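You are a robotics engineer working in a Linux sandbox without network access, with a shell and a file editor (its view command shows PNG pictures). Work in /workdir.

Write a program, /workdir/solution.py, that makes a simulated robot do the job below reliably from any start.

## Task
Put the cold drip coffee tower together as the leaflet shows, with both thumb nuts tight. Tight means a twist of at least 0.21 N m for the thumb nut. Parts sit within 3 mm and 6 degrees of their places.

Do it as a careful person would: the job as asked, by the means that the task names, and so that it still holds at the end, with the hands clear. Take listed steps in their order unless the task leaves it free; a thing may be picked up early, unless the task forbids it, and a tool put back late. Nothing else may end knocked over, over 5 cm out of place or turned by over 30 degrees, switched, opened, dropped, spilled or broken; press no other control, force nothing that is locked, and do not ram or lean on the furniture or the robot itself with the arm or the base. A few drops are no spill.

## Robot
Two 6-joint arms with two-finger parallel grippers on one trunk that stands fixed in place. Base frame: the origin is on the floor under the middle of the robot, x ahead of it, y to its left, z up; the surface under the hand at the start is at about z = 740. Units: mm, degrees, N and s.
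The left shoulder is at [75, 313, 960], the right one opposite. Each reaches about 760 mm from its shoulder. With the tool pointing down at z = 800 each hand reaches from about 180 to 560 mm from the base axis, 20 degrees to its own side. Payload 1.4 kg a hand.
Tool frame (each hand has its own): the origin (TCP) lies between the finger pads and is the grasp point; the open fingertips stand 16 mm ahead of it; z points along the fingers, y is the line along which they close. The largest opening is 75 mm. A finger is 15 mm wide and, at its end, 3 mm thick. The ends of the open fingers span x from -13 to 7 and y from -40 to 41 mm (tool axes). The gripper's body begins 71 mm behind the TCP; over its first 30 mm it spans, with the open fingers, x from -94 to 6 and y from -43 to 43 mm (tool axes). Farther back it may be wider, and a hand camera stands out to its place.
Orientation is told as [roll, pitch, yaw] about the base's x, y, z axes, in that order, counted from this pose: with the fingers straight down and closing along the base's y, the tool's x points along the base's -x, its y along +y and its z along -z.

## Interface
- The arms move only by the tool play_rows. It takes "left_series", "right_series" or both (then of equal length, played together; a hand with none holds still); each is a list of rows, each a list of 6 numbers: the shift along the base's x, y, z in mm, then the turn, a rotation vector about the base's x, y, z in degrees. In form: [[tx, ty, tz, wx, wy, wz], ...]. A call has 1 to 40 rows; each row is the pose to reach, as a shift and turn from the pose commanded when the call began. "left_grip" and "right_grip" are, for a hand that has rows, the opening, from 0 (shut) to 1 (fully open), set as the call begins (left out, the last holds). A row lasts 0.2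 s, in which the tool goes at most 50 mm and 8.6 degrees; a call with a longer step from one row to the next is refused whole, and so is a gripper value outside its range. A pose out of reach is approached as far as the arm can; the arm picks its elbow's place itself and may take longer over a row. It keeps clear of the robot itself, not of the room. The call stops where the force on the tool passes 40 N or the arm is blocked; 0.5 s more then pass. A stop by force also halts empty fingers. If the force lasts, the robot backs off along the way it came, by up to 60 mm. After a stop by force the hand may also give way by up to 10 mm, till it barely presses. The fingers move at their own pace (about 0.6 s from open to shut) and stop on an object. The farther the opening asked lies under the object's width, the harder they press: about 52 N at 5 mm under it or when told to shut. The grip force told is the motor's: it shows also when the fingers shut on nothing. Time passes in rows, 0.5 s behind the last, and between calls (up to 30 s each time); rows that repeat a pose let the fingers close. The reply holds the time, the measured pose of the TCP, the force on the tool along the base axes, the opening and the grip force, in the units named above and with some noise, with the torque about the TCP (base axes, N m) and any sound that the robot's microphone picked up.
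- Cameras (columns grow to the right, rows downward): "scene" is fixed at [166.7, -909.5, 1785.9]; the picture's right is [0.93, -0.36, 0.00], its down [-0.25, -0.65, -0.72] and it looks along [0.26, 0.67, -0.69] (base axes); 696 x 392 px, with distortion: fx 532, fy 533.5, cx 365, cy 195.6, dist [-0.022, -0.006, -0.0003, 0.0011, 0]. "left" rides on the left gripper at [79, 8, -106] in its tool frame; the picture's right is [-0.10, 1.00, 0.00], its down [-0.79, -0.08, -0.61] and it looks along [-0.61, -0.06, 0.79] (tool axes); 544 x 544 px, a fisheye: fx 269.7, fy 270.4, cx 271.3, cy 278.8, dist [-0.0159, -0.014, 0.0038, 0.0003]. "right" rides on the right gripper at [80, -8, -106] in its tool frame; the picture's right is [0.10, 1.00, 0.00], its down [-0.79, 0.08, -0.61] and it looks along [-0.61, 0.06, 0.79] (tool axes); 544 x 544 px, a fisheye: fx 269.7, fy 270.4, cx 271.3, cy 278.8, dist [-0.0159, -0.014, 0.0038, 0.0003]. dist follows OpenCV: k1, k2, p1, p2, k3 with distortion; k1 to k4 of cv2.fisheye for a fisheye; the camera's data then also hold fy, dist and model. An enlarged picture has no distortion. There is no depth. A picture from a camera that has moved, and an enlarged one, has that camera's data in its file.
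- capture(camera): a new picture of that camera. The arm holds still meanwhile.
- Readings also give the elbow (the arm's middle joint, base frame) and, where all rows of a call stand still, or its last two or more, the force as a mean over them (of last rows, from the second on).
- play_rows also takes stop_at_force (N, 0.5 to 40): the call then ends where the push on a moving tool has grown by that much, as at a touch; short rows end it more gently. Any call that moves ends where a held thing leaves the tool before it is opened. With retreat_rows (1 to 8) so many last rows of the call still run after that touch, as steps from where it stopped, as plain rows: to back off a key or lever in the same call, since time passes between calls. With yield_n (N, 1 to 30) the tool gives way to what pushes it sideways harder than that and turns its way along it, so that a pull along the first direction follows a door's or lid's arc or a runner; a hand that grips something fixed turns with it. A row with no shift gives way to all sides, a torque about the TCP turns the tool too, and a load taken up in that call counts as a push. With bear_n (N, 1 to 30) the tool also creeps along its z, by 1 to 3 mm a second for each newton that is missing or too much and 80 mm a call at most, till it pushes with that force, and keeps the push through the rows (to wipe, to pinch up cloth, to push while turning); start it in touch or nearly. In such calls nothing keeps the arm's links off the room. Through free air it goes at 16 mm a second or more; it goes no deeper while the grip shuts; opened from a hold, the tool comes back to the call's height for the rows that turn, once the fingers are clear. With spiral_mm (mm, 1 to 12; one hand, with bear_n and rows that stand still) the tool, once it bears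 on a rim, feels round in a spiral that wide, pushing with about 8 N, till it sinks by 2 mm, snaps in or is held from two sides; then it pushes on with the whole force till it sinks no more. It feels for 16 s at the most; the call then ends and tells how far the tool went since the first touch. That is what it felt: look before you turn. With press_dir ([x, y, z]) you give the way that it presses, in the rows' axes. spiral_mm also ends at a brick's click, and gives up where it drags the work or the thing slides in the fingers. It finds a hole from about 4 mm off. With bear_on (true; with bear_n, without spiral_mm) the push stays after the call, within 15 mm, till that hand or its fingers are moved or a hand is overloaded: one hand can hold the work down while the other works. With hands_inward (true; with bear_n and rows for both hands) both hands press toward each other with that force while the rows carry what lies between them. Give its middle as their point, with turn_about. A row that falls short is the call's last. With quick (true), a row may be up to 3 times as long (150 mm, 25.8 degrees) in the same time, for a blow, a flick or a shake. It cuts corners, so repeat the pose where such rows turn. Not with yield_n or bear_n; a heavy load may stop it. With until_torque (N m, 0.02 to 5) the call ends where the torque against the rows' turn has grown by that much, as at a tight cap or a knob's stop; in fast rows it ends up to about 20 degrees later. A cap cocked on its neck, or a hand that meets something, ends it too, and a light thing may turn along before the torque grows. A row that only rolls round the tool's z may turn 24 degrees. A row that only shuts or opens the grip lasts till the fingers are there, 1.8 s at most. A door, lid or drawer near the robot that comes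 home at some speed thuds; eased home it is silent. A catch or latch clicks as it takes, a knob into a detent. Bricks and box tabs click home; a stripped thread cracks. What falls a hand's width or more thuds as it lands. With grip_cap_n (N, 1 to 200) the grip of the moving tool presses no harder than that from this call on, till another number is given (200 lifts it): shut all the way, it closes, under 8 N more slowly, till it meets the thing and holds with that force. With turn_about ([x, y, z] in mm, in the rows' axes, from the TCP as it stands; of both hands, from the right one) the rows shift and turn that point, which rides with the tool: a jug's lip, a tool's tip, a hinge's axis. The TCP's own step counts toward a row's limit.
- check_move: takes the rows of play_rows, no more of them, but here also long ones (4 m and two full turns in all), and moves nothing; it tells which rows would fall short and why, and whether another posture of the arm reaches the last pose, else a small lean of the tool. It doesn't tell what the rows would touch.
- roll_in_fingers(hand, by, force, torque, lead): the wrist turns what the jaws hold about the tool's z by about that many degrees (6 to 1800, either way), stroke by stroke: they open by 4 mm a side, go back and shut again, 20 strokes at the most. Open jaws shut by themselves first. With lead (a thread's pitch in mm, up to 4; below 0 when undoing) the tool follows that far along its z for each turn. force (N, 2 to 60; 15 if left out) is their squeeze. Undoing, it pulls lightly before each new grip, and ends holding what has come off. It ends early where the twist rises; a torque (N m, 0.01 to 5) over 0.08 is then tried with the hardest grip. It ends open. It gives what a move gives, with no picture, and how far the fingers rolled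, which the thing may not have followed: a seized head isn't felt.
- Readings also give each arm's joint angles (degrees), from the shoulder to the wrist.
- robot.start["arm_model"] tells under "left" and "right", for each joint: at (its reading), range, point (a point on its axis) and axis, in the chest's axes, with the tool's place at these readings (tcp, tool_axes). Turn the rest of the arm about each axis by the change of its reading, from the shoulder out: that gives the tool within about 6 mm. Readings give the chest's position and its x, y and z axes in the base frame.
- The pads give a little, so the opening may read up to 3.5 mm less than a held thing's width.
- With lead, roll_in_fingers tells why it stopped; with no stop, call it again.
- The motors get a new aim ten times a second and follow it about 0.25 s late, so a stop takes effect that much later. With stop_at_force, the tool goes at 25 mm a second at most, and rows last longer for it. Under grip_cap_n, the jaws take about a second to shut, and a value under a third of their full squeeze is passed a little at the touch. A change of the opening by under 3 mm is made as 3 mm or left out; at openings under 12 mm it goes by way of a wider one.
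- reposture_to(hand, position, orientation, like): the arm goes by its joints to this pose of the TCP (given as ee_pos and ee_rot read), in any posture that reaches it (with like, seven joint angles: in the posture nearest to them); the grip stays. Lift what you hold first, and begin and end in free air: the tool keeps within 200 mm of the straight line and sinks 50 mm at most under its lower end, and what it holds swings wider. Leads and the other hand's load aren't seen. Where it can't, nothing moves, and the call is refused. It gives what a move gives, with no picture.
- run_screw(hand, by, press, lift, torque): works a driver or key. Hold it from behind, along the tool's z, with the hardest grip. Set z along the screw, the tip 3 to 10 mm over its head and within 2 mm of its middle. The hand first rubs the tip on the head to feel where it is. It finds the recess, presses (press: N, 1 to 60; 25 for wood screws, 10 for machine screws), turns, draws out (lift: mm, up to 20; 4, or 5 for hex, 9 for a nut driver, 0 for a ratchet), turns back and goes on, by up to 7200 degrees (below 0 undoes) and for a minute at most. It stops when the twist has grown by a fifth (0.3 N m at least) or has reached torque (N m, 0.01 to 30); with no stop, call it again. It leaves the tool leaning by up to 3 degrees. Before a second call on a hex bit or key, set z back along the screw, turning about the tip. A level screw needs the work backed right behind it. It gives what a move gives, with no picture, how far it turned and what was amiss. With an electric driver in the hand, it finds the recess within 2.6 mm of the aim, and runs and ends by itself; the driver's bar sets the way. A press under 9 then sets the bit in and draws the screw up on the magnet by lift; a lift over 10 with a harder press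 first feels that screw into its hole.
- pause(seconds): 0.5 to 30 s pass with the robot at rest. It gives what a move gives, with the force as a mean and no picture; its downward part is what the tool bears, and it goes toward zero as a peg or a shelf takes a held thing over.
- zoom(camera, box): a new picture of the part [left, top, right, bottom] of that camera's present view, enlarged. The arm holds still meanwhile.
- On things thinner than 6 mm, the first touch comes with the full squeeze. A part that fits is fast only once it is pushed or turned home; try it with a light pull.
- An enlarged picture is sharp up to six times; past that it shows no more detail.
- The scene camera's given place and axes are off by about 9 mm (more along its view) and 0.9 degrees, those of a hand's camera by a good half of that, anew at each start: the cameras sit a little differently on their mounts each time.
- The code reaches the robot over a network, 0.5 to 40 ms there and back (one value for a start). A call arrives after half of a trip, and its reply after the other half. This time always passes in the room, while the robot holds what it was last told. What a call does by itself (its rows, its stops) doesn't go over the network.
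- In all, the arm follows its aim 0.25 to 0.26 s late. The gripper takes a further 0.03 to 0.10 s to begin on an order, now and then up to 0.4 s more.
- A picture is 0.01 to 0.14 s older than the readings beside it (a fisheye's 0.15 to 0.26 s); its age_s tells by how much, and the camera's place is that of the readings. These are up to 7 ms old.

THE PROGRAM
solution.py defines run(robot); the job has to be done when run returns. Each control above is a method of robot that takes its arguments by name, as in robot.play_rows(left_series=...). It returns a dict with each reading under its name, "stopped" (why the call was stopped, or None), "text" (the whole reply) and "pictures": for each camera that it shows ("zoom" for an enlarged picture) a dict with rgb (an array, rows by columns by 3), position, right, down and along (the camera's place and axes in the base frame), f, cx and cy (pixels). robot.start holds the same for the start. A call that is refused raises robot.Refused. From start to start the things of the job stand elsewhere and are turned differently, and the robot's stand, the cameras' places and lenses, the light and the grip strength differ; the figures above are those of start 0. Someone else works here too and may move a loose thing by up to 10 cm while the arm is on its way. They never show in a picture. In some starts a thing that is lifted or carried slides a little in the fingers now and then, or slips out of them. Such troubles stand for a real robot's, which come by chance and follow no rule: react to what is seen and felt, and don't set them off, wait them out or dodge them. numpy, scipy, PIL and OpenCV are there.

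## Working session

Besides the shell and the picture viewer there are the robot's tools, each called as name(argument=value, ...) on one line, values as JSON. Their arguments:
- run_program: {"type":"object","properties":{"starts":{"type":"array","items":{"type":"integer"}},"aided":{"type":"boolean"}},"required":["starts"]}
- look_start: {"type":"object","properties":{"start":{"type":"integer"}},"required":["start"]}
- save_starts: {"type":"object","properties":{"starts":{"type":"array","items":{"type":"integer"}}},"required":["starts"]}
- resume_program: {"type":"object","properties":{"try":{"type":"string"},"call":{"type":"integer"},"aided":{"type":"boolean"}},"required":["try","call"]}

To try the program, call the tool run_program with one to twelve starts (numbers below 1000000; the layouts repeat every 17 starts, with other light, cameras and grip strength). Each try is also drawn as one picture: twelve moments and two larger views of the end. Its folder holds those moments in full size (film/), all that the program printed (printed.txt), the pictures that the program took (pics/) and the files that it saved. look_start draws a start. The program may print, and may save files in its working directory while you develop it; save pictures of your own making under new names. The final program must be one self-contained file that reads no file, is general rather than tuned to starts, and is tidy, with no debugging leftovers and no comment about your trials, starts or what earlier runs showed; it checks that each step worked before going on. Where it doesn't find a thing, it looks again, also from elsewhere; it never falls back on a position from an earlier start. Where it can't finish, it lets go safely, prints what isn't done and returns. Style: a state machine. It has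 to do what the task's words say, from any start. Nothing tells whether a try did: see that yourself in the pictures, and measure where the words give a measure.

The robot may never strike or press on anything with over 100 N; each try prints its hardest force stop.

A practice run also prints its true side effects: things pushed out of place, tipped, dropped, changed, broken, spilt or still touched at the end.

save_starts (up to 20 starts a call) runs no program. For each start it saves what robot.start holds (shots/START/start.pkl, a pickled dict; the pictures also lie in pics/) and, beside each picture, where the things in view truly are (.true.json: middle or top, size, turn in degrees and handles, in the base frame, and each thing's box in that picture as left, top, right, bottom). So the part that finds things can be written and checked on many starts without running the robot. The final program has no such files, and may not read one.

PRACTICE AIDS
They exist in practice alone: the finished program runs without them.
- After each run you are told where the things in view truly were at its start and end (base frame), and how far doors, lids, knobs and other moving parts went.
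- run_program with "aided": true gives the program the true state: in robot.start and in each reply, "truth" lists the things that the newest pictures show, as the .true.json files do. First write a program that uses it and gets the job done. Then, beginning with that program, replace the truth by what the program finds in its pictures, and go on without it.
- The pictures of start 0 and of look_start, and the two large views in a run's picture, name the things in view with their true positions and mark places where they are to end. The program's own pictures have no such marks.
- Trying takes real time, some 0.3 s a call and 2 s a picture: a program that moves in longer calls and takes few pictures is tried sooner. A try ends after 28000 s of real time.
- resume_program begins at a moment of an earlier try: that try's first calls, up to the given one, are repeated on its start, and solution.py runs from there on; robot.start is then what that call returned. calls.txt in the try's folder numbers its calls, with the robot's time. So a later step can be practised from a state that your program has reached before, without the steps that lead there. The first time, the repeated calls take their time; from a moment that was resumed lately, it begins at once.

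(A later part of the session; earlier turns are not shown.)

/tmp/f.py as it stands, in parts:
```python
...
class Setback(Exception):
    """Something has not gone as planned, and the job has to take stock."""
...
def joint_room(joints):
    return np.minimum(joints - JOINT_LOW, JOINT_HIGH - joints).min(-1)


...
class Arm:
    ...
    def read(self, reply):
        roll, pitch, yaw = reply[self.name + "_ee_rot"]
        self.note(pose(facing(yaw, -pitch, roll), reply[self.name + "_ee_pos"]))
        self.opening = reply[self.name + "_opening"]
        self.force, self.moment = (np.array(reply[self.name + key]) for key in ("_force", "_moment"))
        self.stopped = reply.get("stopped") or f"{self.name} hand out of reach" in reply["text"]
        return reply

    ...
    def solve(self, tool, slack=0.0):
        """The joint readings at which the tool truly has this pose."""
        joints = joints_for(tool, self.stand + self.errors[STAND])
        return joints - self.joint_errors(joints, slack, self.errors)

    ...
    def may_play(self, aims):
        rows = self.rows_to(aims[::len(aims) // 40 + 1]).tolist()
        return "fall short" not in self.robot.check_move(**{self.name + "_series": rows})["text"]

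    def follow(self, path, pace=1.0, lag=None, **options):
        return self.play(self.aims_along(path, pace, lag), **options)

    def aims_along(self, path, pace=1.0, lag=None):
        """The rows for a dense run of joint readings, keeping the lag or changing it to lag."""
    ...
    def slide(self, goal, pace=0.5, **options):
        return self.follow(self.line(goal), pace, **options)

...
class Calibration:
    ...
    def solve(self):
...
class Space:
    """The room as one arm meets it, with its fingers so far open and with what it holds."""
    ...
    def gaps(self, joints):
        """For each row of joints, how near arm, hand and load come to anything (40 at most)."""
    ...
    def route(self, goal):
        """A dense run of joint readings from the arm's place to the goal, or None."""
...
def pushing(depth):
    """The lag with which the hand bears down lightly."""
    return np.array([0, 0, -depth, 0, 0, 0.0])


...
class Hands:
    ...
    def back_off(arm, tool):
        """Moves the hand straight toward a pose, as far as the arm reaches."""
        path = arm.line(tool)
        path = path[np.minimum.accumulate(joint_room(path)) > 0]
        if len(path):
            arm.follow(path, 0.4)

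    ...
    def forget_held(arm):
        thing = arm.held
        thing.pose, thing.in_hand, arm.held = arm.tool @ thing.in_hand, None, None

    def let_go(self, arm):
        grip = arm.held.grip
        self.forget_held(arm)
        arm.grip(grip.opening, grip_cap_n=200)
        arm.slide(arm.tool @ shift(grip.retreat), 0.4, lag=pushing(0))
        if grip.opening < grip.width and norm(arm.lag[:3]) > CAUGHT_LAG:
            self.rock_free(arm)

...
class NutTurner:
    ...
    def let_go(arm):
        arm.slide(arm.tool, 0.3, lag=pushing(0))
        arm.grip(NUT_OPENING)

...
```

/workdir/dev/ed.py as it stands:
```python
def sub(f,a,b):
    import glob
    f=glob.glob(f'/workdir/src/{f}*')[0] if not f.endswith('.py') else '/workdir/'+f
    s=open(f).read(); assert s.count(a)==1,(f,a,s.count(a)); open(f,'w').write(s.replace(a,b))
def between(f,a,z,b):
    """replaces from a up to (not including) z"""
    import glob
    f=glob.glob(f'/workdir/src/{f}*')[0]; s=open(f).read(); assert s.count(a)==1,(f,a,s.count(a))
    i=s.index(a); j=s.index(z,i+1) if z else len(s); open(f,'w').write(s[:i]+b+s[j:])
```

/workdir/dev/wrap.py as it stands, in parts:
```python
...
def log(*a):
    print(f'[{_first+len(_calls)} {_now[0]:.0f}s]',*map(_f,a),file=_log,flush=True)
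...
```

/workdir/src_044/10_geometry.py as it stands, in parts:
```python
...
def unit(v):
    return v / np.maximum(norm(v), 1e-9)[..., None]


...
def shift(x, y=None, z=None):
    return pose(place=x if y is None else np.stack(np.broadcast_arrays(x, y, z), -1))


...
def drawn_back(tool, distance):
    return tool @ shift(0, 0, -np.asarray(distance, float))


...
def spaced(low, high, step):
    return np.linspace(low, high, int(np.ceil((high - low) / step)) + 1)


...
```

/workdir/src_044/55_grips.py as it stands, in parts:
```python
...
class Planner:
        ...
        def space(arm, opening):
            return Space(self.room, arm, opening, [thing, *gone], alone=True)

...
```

```bash
cd /workdir && export OMP_NUM_THREADS=1 OPENBLAS_NUM_THREADS=1; python3 - <<'E'
exec(open('/workdir/dev/ed.py').read())
between('70',"    def travel(self, arm, joints, opening):","    @staticmethod\n    def crowded","""    def get_clear(self, arm, narrow):
        \"\"\"Draws the empty hand back while anything is beside its fingers, or would be as they close.\"\"\"
        spaces = [Space(self.room, arm, opening) for opening in spaced(narrow, arm.opening + 1, 15)]
        for _ in range(3):
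            joints = arm.solve(np.array([arm.tool, drawn_back(arm.tool, 22)]))
            here, there = np.min([space.gaps(joints) for space in spaces], 0)
            if here > 12 or there < min(here - 2, 6):
                break
            self.back_off(arm, drawn_back(arm.tool, 22))
            log('got clear', arm.name, here, there)

    def travel(self, arm, joints, opening):
        \"\"\"Takes a free way, if there is one. Empty fingers close before it and open after it.\"\"\"
        narrow = min(arm.opening, opening)
        if joint_room(joints) <= 0:
            return False
        if not arm.held:
            self.get_clear(arm, narrow)
        path = Space(self.room, arm, narrow).route(joints)
        if path is None or not arm.may_play(arm.aims_along(path)):
            return False
        arm.claims = []
        if narrow < arm.opening - 3:
            arm.grip(narrow)
            if arm.opening > narrow + 4:
                arm.squeezing = True
                raise Setback("something is between the fingers")
        arm.follow(path)
        if opening > narrow + 3:
            arm.grip(opening)
        return True

""")
between('70',"    def let_go(self, arm):","        log('let go'","""    def let_go(self, arm):
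        grip = arm.held.grip
        clear = arm.tool @ shift(grip.retreat + 3 * unit(grip.retreat))
        self.forget_held(arm)
        try:
            arm.grip(grip.opening, grip_cap_n=200)
        except Setback:  # a stop halts the fingers, too
            arm.grip(grip.opening)
        arm.slide(clear, 0.4, lag=pushing(0))
""")
E
grep -n "def spaced" -A5 src/10_geometry.py; grep -n "self.travel(\|hands.travel(" src/*.py | cut -c1-170; sed -n '/^class Planner/,$p' src/55_grips.py
```

```text
114:def spaced(low, high, step):
115-    return np.linspace(low, high, int(np.ceil((high - low) / step)) + 1)
116-
117-
118-def circle(count):
119-    angle = np.arange(count) * 2 * np.pi / count
src/70_hands.py:63:        if self.crowded(arm, [tool, *then]) or not self.travel(arm, joints, opening):
src/70_hands.py:65:            if not self.travel(arm, joints, opening):
src/70_hands.py:67:                if not self.travel(arm, joints, opening):
src/70_hands.py:75:                and self.travel(arm, joints, opening))
src/70_hands.py:80:            if not self.travel(arm, arm.solve(parking), arm.opening if arm.held else FULL_OPENING):
src/70_hands.py:132:        return any(i == 0 or self.travel(arm, joints[i], FULL_OPENING) for _, i in sorted(ranked)[:4])
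class Planner:
    SETTING_DOWN = 12.0

    def __init__(self, room):
        self.room = room

    def way_to(self, arm, thing, grip, goal, space):
        """The cheapest pose of the hand for a grip on the thing at a goal, and its cost."""
        tools = goal.pose @ turns_of(thing.shape) @ grip.pose
        lowest = apply(tools, np.vstack(hand_pieces(round(grip.opening))))[..., 2].min(1)
        tools = tools[(lowest > TABLE - 0.6) & (np.abs(tools[:, 2, 1]) < 0.75) & (tools[:, 2, 2] < 0.1)]
        tools = tools[joint_room(arm.solve(tools)) > 1] if len(tools) else tools
        if len(tools) == 0:
            return np.inf, None
        ways = np.stack([tools, tools @ shift(grip.retreat * 0.7), looking(tools, grip)]
                        + [raised(tools, goal.lift * share) for share in (0.33, 0.66, 1)], 1)
        joints = arm.solve(ways)
        costs, best = strain(joints).max(1) + 30 * tools[:, 2, 1] ** 4, (np.inf, None)
        for i in np.argsort(costs):
            if costs[i] + 1 >= best[0]:
                break
            gap = min(3 * self.room.tip_height(tools[i], grip) + 4, 12)
            for opening, rows in ((grip.opening, joints[i, :3]), (grip.width, joints[i, 3:])):
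                gap = min(gap, space(arm, opening).gaps(rows).min()) if gap > 2 else gap
            if gap > 2 and costs[i] + 12 / gap < best[0]:
                best = costs[i] + 12 / gap, tools[i]
        return best

    def holds(self, thing, goal, gone=()):
        """For each arm and grip that can have the thing at the goal, its cost and the hand's pose."""
        @lru_cache(maxsize=None)
        def space(arm, opening):
            return Space(self.room, arm, opening, [thing, *gone], alone=True)

        found = {}
        for arm in goal.arms or self.room.arms:
            across = max(0, -arm.side * goal.pose[1, 3]) / 100
            for grip in goal.grips or GRIPS[thing.shape]:
                cost, tool = self.way_to(arm, thing, grip, goal, space)
                if tool is not None:
                    cost += grip.cost / 2 + across + 2 * thing.failed_grips.count((arm, grip.name))
                    found[arm, grip.name] = cost, tool, grip
        return found

    @staticmethod
    def best_move(takes, ends):
        """The cheapest move with one of these holds to one of the ends: goals with their holds."""
        moves = [Move(cost + holds[key][0] + goal.cost + norm((take - holds[key][1])[:3, 3]) / 400,
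                      key[0], grip, take, holds[key][1], goal)
                 for key, (cost, take, grip) in takes.items() for goal, holds in ends if key in holds]
        return min(moves, key=first, default=None)

    def free_spots(self, thing, keep_free=()):
        """Points on the bare table, around the tower and clear of the points in keep_free."""
        points = grid(MAP_X, MAP_Y, [TABLE])
        free = self.room.free_table([thing], keep_free) - thing.shape.radius
        for x, y in ((340, 270), (340, -270), (450, 0), (400, 400), (400, -400)):
            away = norm(points - [x, y, TABLE]) + 1.5 * (75 - free).clip(0)
            i = np.where((free > 22) & (points[:, 0] > 290), away, np.inf).argmin()
            if free[i] > 22:
                yield points[i]

    def rests(self, thing, keep_free=()):
        """Goals at which the thing may wait on the table."""
        shape = thing.shape
        return [Goal(lying(shape, spot, course, tilt), cost=cost + self.SETTING_DOWN,
                     then=lying(shape, spot, course, then))
                for spot in self.free_spots(thing, keep_free) for tilt, cost, then in RESTS[shape]
                for course in range(0, 360 if tilt else 1 if shape.round else 180, 30)]

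    def straight(self, thing, goals):
        """The cheapest move that brings the thing to one of the goals in one grip, or None."""
        return self.best_move(self.holds(thing, Goal(thing.pose)),
                              [(goal, self.holds(thing, goal)) for goal in goals])

    def straight_or_drag(self, thing, goals):
        """As straight(), but a shelf that is hard to grip is first pulled nearer."""
        move = self.straight(thing, goals)
        if thing.shape is SHELF and (not move or move.grip.cost > 3 or len(thing.failed_grips) > 2):
            return self.drag(thing) or move
        return move

    def by_rests(self, thing, goals):
        """The first move of the cheapest way on which the thing is set down and gripped anew."""
        ends = [(goal, self.holds(thing, goal)) for goal in goals]
        takes, rests = self.holds(thing, Goal(thing.pose)), []
        for goal in self.rests(thing) if takes else []:
            holds = self.holds(thing, goal)
            same = np.allclose(goal.pose, goal.then)
            rests.append((goal, holds, holds if same else self.holds(thing, Goal(goal.then))))
        onward = []
        for _ in range(3):
            moves = [self.best_move(leaving, ends + onward) for _, _, leaving in rests]
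            onward = [(goal._replace(cost=goal.cost + move.cost), holds)
                      for (goal, holds, _), move in zip(rests, moves) if move]
        return self.best_move(takes, onward)

    def aside(self, things, keep_free):
        """The first of the things that can be moved clear of these points, and its move."""
        for thing in things:
            move = self.straight(thing, self.rests(thing, [keep_free]))
            if move:
                return thing, move
        return None

    def make_room(self, thing):
        """Something that is in the hand's way to the thing, and the move that takes it aside."""
        near = [other for other in self.room.lying_about()
                if other is not thing and norm(other.middle - thing.middle) < 260]
        for gone in [*combinations(near, 1), *combinations(near, 2)]:
            for _, tool, grip in sorted(self.holds(thing, Goal(thing.pose), gone).values(), key=first)[:1]:
                found = self.aside(gone, apply(tool, hand_corners(grip.opening, None)))
                if found:
                    return found
        return None

    def drag(self, thing):
        """The cheapest move that pulls a shelf toward an arm, as far as the way is free, or None."""
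        room, moves = self.room, []
        arm = min(room.arms, key=lambda arm: norm(arm.stand - thing.middle))
        outward = unit((thing.middle - arm.stand) * [1, 1, 0])
        passed = thing.middle - outward * np.arange(20, 100, 5)[:, None]
        others = np.vstack([apply(other.pose, other.shape.skin) for other in room.standing([thing])])
        free = ((norm((passed[:, None] - others)[..., :2]).min(1) > 40)
                & (room.floor(passed, 10) < thing.middle[2] - 1))
        if not free[0]:
            return None
        goal = Goal(shift(passed[np.cumprod(free).sum() - 1] - thing.middle) @ thing.pose)
        space = Space(room, arm, HOOK_OPENING, [thing], alone=True)
        for pitch, roll in grid(range(34, 67, 3), [-88, 88, -75, 75]):
            grip = hook(heading(outward @ thing.pose[:3, :3]), pitch, roll)
            take, put = thing.pose @ grip.pose, goal.pose @ grip.pose
            joints = arm.solve(np.array([looking(take, grip), take @ shift(grip.retreat), take, put]))
            if joint_room(joints).min() > 1 and space.gaps(joints).min() > 4:
                cost = strain(joints).max() + grip.cost + self.SETTING_DOWN
                moves.append(Move(cost, arm, grip, take, put, goal))
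        return min(moves, key=first, default=None)

    def carry_on(self, arm, goals):
        """The cheapest move that brings what the hand holds, as it holds it, to one of the goals."""
        thing = arm.held
        grip = thing.grip._replace(pose=inverse(thing.in_hand))
        goals = [goal._replace(arms=[arm], grips=[grip]) for goal in goals
                 if arm in (goal.arms or [arm])]
        return self.best_move({(arm, grip.name): (0, arm.tool, grip)},
                              [(goal, self.holds(thing, goal)) for goal in goals])

    def put_away(self, arm):
        """A move that sets down what the hand holds: at a rest, or else just as it hangs there."""
        thing, shape = arm.held, arm.held.shape
        moves, space = [], Space(self.room, arm, thing.grip.opening, [thing], alone=True)
        for spot in self.free_spots(thing):
            for pitch in range(0, 61, 10):
                axes = facing(heading(spot - arm.stand), pitch) @ thing.in_hand[:3, :3]
                goal = Goal(on_table(shape, spot, axes), then=shift(spot))
                tool = goal.pose @ inverse(thing.in_hand)
                joints = arm.solve(np.array([tool, raised(tool, goal.lift)]))
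                if joint_room(joints).min() > 1 and space.gaps(joints).min() > 2:
                    cost = strain(joints).max() + apply(goal.pose, shape.middle)[2] - TABLE
                    moves.append(Move(cost, arm, thing.grip._replace(pose=inverse(thing.in_hand)),
                                      arm.tool, tool, goal))
        return self.carry_on(arm, self.rests(thing)) or min(moves, key=first, default=None)
```

```bash
cd /workdir && wc -l src/* && python3 dev/final.py /tmp/f.py
```

```text
    15 src/00_head.py
   120 src/10_geometry.py
   263 src/20_shapes.py
   247 src/30_camera.py
   272 src/35_finder.py
   288 src/40_arm.py
   256 src/50_room.py
   274 src/55_grips.py
   269 src/60_eyes.py
   330 src/70_hands.py
   134 src/75_base.py
   114 src/80_nuts.py
   430 src/90_job.py
  3012 total
unused in search {'merit'}
undefined set()
never used set() set() set() {'force'}
2993 lines; 4 over 110
```

```bash
cd /workdir && cat src/70_hands.py
```

```text
# ----------------------------------------------------------------------------------------------
# Handling: taking a thing, lining it up over its place, and letting it down.
# ----------------------------------------------------------------------------------------------

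def pushing(depth):
    """The lag with which the hand bears down lightly."""
    return np.array([0, 0, -depth, 0, 0, 0.0])


def stance(arm, x, y, z, course, pitch):
    """A pose on the arm's own side, given as for the left arm."""
    return pose(facing(course * arm.side, pitch), [x, y * arm.side, z])


PARKING = (370, 330, 1020, 0, 20)
CAUGHT_LAG = 11.0
SPREADING_FORCE = 15.0  # with much more, the tapered fingers climb out of a hole


class Hands:
    def __init__(self, room, eyes):
        self.room, self.eyes = room, eyes

    def get_clear(self, arm, narrow):
        """Draws the empty hand back while anything is beside its fingers, or would be as they close."""
        spaces = [Space(self.room, arm, opening) for opening in spaced(narrow, arm.opening + 1, 15)]
        for _ in range(3):
            joints = arm.solve(np.array([arm.tool, drawn_back(arm.tool, 22)]))
            here, there = np.min([space.gaps(joints) for space in spaces], 0)
            if here > 12 or there < min(here - 2, 6):
                break
            self.back_off(arm, drawn_back(arm.tool, 22))
            log('got clear', arm.name, here, there)

    def travel(self, arm, joints, opening):
        """Takes a free way, if there is one. Empty fingers close before it and open after it."""
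        narrow = min(arm.opening, opening)
        if joint_room(joints) <= 0:
            return False
        if not arm.held:
            self.get_clear(arm, narrow)
        path = Space(self.room, arm, narrow).route(joints)
        if path is None or not arm.may_play(arm.aims_along(path)):
            return False
        arm.claims = []
        if narrow < arm.opening - 3:
            arm.grip(narrow)
            if arm.opening > narrow + 4:
                arm.squeezing = True
                raise Setback("something is between the fingers")
        arm.follow(path)
        if opening > narrow + 3:
            arm.grip(opening)
        return True

    @staticmethod
    def crowded(arm, tools):
        return min(between_arms(arm, tool) for tool in tools) < 2.5 * BETWEEN_ARMS

    def go(self, arm, tool, opening=None, then=()):
        """Takes the hand to a pose. The other one makes room for it and for the poses to come."""
        joints, opening = arm.solve(tool), opening or arm.opening
        if self.crowded(arm, [tool, *then]) or not self.travel(arm, joints, opening):
            self.park(arm.twin)
            if not self.travel(arm, joints, opening):
                self.park(arm)
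                if not self.travel(arm, joints, opening):
                    raise Setback("there is no free way")
        arm.claims = list(then)

    def visit(self, arm, tool):
        """Takes the hand to a pose if that is well clear of everything. Tells whether it could."""
        joints, opening = arm.solve(tool), arm.opening if arm.held else FULL_OPENING
        return (Space(self.room, arm, opening).gaps(joints[None])[0] > 14
                and self.travel(arm, joints, opening))

    def park(self, arm):
        parking = stance(arm, *PARKING)
        if norm(difference(parking, arm.tool)) > 20:
            if not self.travel(arm, arm.solve(parking), arm.opening if arm.held else FULL_OPENING):
                raise Setback("there is no free way")

    @staticmethod
    def back_off(arm, tool):
        """Moves the hand straight toward a pose, as far as the arm reaches."""
        path = arm.line(tool)
        path = path[np.minimum.accumulate(joint_room(path)) > 0]
        if len(path):
            arm.follow(path, 0.4)

    def over_tower(self, arm, tool):
        """The pose straight over this one in which the hand and its load are higher than the tower."""
        lowest = apply(tool, hand_corners(arm.opening, arm.held))[:, 2].min()
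        return raised(tool, max(self.room.tower_top + 18 - lowest, 0))

    def watch(self, arm, points, skip=(), across=None, from_above=False):
        """Takes the free hand to where its camera sees the points, if possible across a direction.

        Tells whether there is such a place.
        """
        middle = points.mean(0)
        slopes, distances = (([25, 38, 50, 62], [260, 320, 380, 450]) if from_above
                             else ([42, 55, 68, 80], [220, 260, 300, 350]))
        course, slope, distance = grid(heading(middle - arm.stand) + spaced(-45, 45, 15),
                                       slopes, distances).T
        axes = facing(course, slope - 20 - 10 * from_above)
        eyes = middle - facing(course, slope)[..., 2] * distance[:, None]
        tools = np.vstack([arm.tool[None], pose(axes, eyes - axes @ arm.mount[:3, 3])])
        joints, eyes = arm.solve(tools), apply(tools, arm.mount[:3, 3])
        sight = unit(middle - eyes)
        costs = (strain(joints) / 2 + norm(eyes - middle) / 100
                 + abs(sight[:, 2] + 0.45 + 0.35 * from_above) * 2
                 + angle_between(sight, tools[:, :3, :3] @ [-0.3, 0, 0.95]).clip(15) / 8)
        if across is not None:
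            costs += 3 * dot(sight, across) ** 2
        if from_above:
            costs += self.room.random.random(len(costs)) + 3 * (norm(eyes - eyes[0]) < 60)
        else:
            costs[0] -= 0.7
        space, ranked = Space(self.room, arm, FULL_OPENING), []
        things = [thing for thing in self.room.standing(skip) if norm(thing.middle - middle) < 300]
        for i in np.argsort(costs):
            if costs[i] == np.inf or (len(ranked) > 3 and costs[i] > min(ranked)[0]):
                break
            if space.gaps(joints[i:i + 1])[0] > 14 and (tools[i, 2, 3] > 880 or not from_above):
                hidden = (hand_hides(points, eyes[i], arm.twin.tool, arm.twin.opening)
                          | hand_hides(points, eyes[i], tools[i], FULL_OPENING))
                for thing in things:
                    own = inverse(thing.pose)
                    hidden |= thing.shape.hides(apply(own, points), apply(own, eyes[i]))
                ranked.append((costs[i] + 5 * hidden.mean(), i))
        return any(i == 0 or self.travel(arm, joints[i], FULL_OPENING) for _, i in sorted(ranked)[:4])

    def watch_work(self, arm, place, skip):
        """Has the other hand watch the place that this one works at. Gives the arms that see it."""
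        thing, middle = skip[0], apply(place, skip[0].shape.middle)
        points = apply(place, thing.shape.skin[::5])
        watching = self.watch(arm.twin, np.vstack([points, points - 40 * UP]), skip,
                              unit(middle - apply(arm.tool, arm.mount[:3, 3])))
        if not watching:
            self.park(arm.twin)
        return [arm, arm.twin] if watching else [arm]

    def views_around(self, centre, radius):
        """Some views of the table around a point, from different sides."""
        points = centre * [1, 1, 0] + grid(*[spaced(-radius, radius, 20)] * 2, [TABLE + 20])
        near, far = sorted(self.room.arms, key=lambda arm: norm(arm.stand - centre))
        views, across = [], None
        for arm in (near, far, near, near):
            if (len(views) < 3 and not arm.held and norm(arm.stand - centre) < 750
                    and self.watch(arm, points[::3], (), across, True)):
                views.append(self.eyes.view_of_table(arm, points))
                across = unit(centre - views[-1].eye)
        return views

    def reach_for(self, thing, move):
        """Has a last look at the thing and brings the open fingers to their grip."""
        arm, grip, shape = move.arm, move.grip, thing.shape
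        thing.pose = move.take @ inverse(grip.pose)
        self.go(arm, looking(move.take, grip), grip.opening, [move.take])
        view = View(arm)
        fit = self.eyes.refit_near(view, thing, 14, 4)
        log('take', shape.name, arm.name, 'pitch', angle_between(grip.pose[:3, 2], -UP), fit.quality, fit.in_sight,
            difference(fit.pose, thing.pose, shape.middle), arm.solve(move.take))
        moved = norm(apply(fit.pose, shape.middle) - thing.middle)
        if fit.quality < PLAIN_FIT + moved / 120 / max(len(thing.failed_grips), 1):
            thing.lost = True
            raise Setback(f"the {shape.name} is not where it was")
        planned, thing.pose = thing.pose, nearest_turn(shape, fit.pose, thing.pose)
        if norm(difference(thing.pose, planned, shape.middle) * [1, 1, 0.7, 1.5, 1.5, 1]) > 24:
            thing.pose = self.room.unsunk(shape, thing.pose)
            raise Setback(f"the {shape.name} has moved")
        take = thing.pose @ grip.pose
        arm.settle(take @ shift(grip.retreat), 2.5)
        arm.settle(take, 1.2, 8)
        log('arrived', difference(take, arm.tool))

    def take(self, thing, move, lift):
        arm, grip, shape = move.arm, move.grip, thing.shape
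        self.reach_for(thing, move)
        before, inside = arm.tool, grip.opening < grip.width
        arm.grip(FULL_OPENING if inside else 0, grip_cap_n=SPREADING_FORCE if inside else 200)
        log('gripped', arm.opening, difference(arm.tool, before))
        if abs(arm.opening - grip.width + 1) > 4.5 or (inside and (arm.tool - before)[2, 3] > 4):
            arm.grip(grip.opening)
            arm.slide(looking(arm.tool, grip), 0.4, lag=pushing(0))
            thing.lost = True
            raise Setback(f"the fingers have missed the {shape.name}")
        thing.in_hand, thing.in_tower = inverse(arm.tool) @ thing.pose, None
        thing.grip, arm.held = grip, thing
        if lift:
            arm.slide(raised(arm.tool, lift), 0.3)

    def drag(self, thing, move):
        """Pulls a shelf over the table with the fingertips in its hole."""
        arm = move.arm
        self.reach_for(thing, move)
        thing.lost = True
        arm.slide(shift((move.put - move.take)[:3, 3]) @ arm.tool, 0.2)
        thing.pose = move.goal.pose
        arm.slide(raised(arm.tool, 50), 0.4, lag=pushing(0))

    def tool_for(self, arm, place):
        """The pose of the hand that brings what it holds to the place."""
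        thing = arm.held
        return nearest_turn(thing.shape, place, arm.tool @ thing.in_hand) @ inverse(thing.in_hand)

    @staticmethod
    def forget_held(arm):
        thing = arm.held
        thing.pose, thing.in_hand, arm.held = arm.tool @ thing.in_hand, None, None

    def let_go(self, arm):
        grip = arm.held.grip
        clear = arm.tool @ shift(grip.retreat + 3 * unit(grip.retreat))
        self.forget_held(arm)
        try:
            arm.grip(grip.opening, grip_cap_n=200)
        except Setback:  # a stop halts the fingers, too
            arm.grip(grip.opening)
        arm.slide(clear, 0.4, lag=pushing(0))
        log('let go', arm.lag)
        if grip.opening < grip.width and norm(arm.lag[:3]) > CAUGHT_LAG:
            self.rock_free(arm)

    @staticmethod
    def rock_free(arm):
        """Frees a fingertip that has bitten into the wall of a hole."""
        arm.grip(1)
        for axis in [EX, EY, UP] * 5:
            turns = np.outer(5 * np.sin(np.arange(1, 13) * np.pi / 6), axis)
            arm.play(nudged(arm.aim, np.hstack([0 * turns, turns]), UP * FINGER_TIP))
            log('rocked', arm.lag, arm.force)
            if norm(arm.lag[:3]) < CAUGHT_LAG - 3:
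                break

    def set_down(self, arm, place):
        """Puts the held thing on the table."""
        thing = arm.held
        tool = place @ inverse(thing.in_hand)
        self.go(arm, raised(tool, 40), then=[tool])
        self.eyes.measure_held([View(arm)], False)
        carry = arm.lag
        self.hold_at(arm, raised(place, 10))
        arm.slide(self.tool_for(arm, raised(place, -8)), 0.15, lag=carry)
        log('set down', (arm.tool @ thing.in_hand - place)[:3, 3], arm.lag - carry)
        arm.slide(arm.tool, 0.2, lag=pushing(2))
        self.let_go(arm)

    def line_up(self, arm, watchers, support, offset, height):
        """Holds the thing so high over its place, which is given in the support's axes.

        Gives the place as the arm has to aim at it.
        """
        eyes, thing = self.eyes, arm.held
        for round_ in range(5):
            views = eyes.views_of_tower(watchers)
            if not eyes.measure_held(views, round_ > 0):
                raise Setback(f"the {thing.shape.name} cannot be made out in the fingers")
            seen = support.pose
            if support is not eyes.base:
                fit = eyes.measure(views, support, 0.7, 0.3)
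                log('support', fit.quality, fit.in_sight, difference(fit.pose, support.pose, UP * support.shape.height))
                seen = fit.pose if fit.quality > PLAIN_FIT else seen
            place = arm.tool @ inverse(views[0].tool) @ seen @ shift(offset)
            tool = self.tool_for(arm, raised(place, height))
            miss = difference(tool, arm.tool, thing.in_hand[:3, 3])
            log('line up', miss)
            if norm(miss[:2]) < 0.8 and norm(miss[3:]) < 1.2 and abs(miss[2]) < 3.5:
                break
            if joint_room(arm.solve(np.array([tool, raised(tool, -height)]))).min() < 0:
                raise Setback(f"the {thing.shape.name} has turned too far in the fingers")
            if norm(miss[:2]) > 6 and miss[2] > -6:
                self.hold_at(arm, raised(place, height + 8))
            self.hold_at(arm, raised(place, height))
        return place

    def hold_at(self, arm, place):
        """Brings the underside of the held thing to the place, as exactly as the arm can."""
        for _ in range(5):
            tool = self.tool_for(arm, place)
            miss = difference(tool, arm.tool, arm.held.in_hand[:3, 3])
            if norm(miss * [1, 1, 0.15, 0.4, 0.4, 0.6]) < 0.55:
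                break
            arm.slide(tool, 0.3)

    def height_over(self, arm, place):
        return apply(inverse(place), apply(arm.tool, arm.held.in_hand[:3, 3]))

    @staticmethod
    def wiggle(arm, reach, sink):
        """Sinks while going to and fro, so that what meets a rim slides over it and finds its way in."""
        count = np.arange(1, 41)
        way = circle(5)[(count - 1) // 8] * np.sin(count * np.pi / 4)[:, None] * reach
        twist = 0 if arm.held.shape.round else reach / 3 * np.sin(count * np.pi * 0.3)
        steps = np.c_[way[:, :2], -sink * count / 40, 0 * way[:, :2], twist + 0 * count]
        arm.play(nudged(arm.aim, steps))

    def lower(self, arm, place, entry, force):
        """Lets the held thing down onto its place, which it enters at the height `entry`.

        Tells whether it got there. force is how many mm of lag may bear on it at the end.
        """
        carry, self.eyes.pushed = arm.lag, 1.0

        def down_to(height, steer):
            lag = np.r_[arm.lag[:2], carry[2], arm.lag[3:]] if steer else carry
            arm.slide(self.tool_for(arm, raised(place, height)), 0.2, lag=lag)
            log('  down', height - entry, self.height_over(arm, place) - UP * entry, arm.lag - carry, arm.force, arm.opening)
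            return self.height_over(arm, place)[2]

        reaches, begun = [2.5, 3.5, 5.0], entry - self.height_over(arm, place)[2]
        depths = [-3, 0, 4, 9, 14, 19, 26, *spaced(26, max(entry, 27), 45)[1:]]
        for depth in [depth for depth in depths if begun - 3 < depth < entry - 1] + [entry + 5]:
            if depth == 14 and arm.held.shape is SLEEVE:
                arm.grip(0, grip_cap_n=5)
            reached = down_to(entry - depth, depth < 10)
            while reached > max(entry - depth + 7, 2.5) and reaches:
                down_to(reached + 2, False)
                self.wiggle(arm, reaches.pop(0), 8)
                log('stirred', self.height_over(arm, place) - UP * entry, arm.lag - carry)
                reached = down_to(entry - depth, False)
            if reached > max(entry - depth + 7, 2.5):
                break
        if reached < 8:
            arm.slide(self.tool_for(arm, place), 0.2, lag=pushing(force))
            reached = self.height_over(arm, place)[2]
        arm.slide(arm.tool, 0.2, lag=pushing(3) if reached < 8 else carry)
        log('seated', self.height_over(arm, place), arm.lag, arm.force)
        return reached < 8
```

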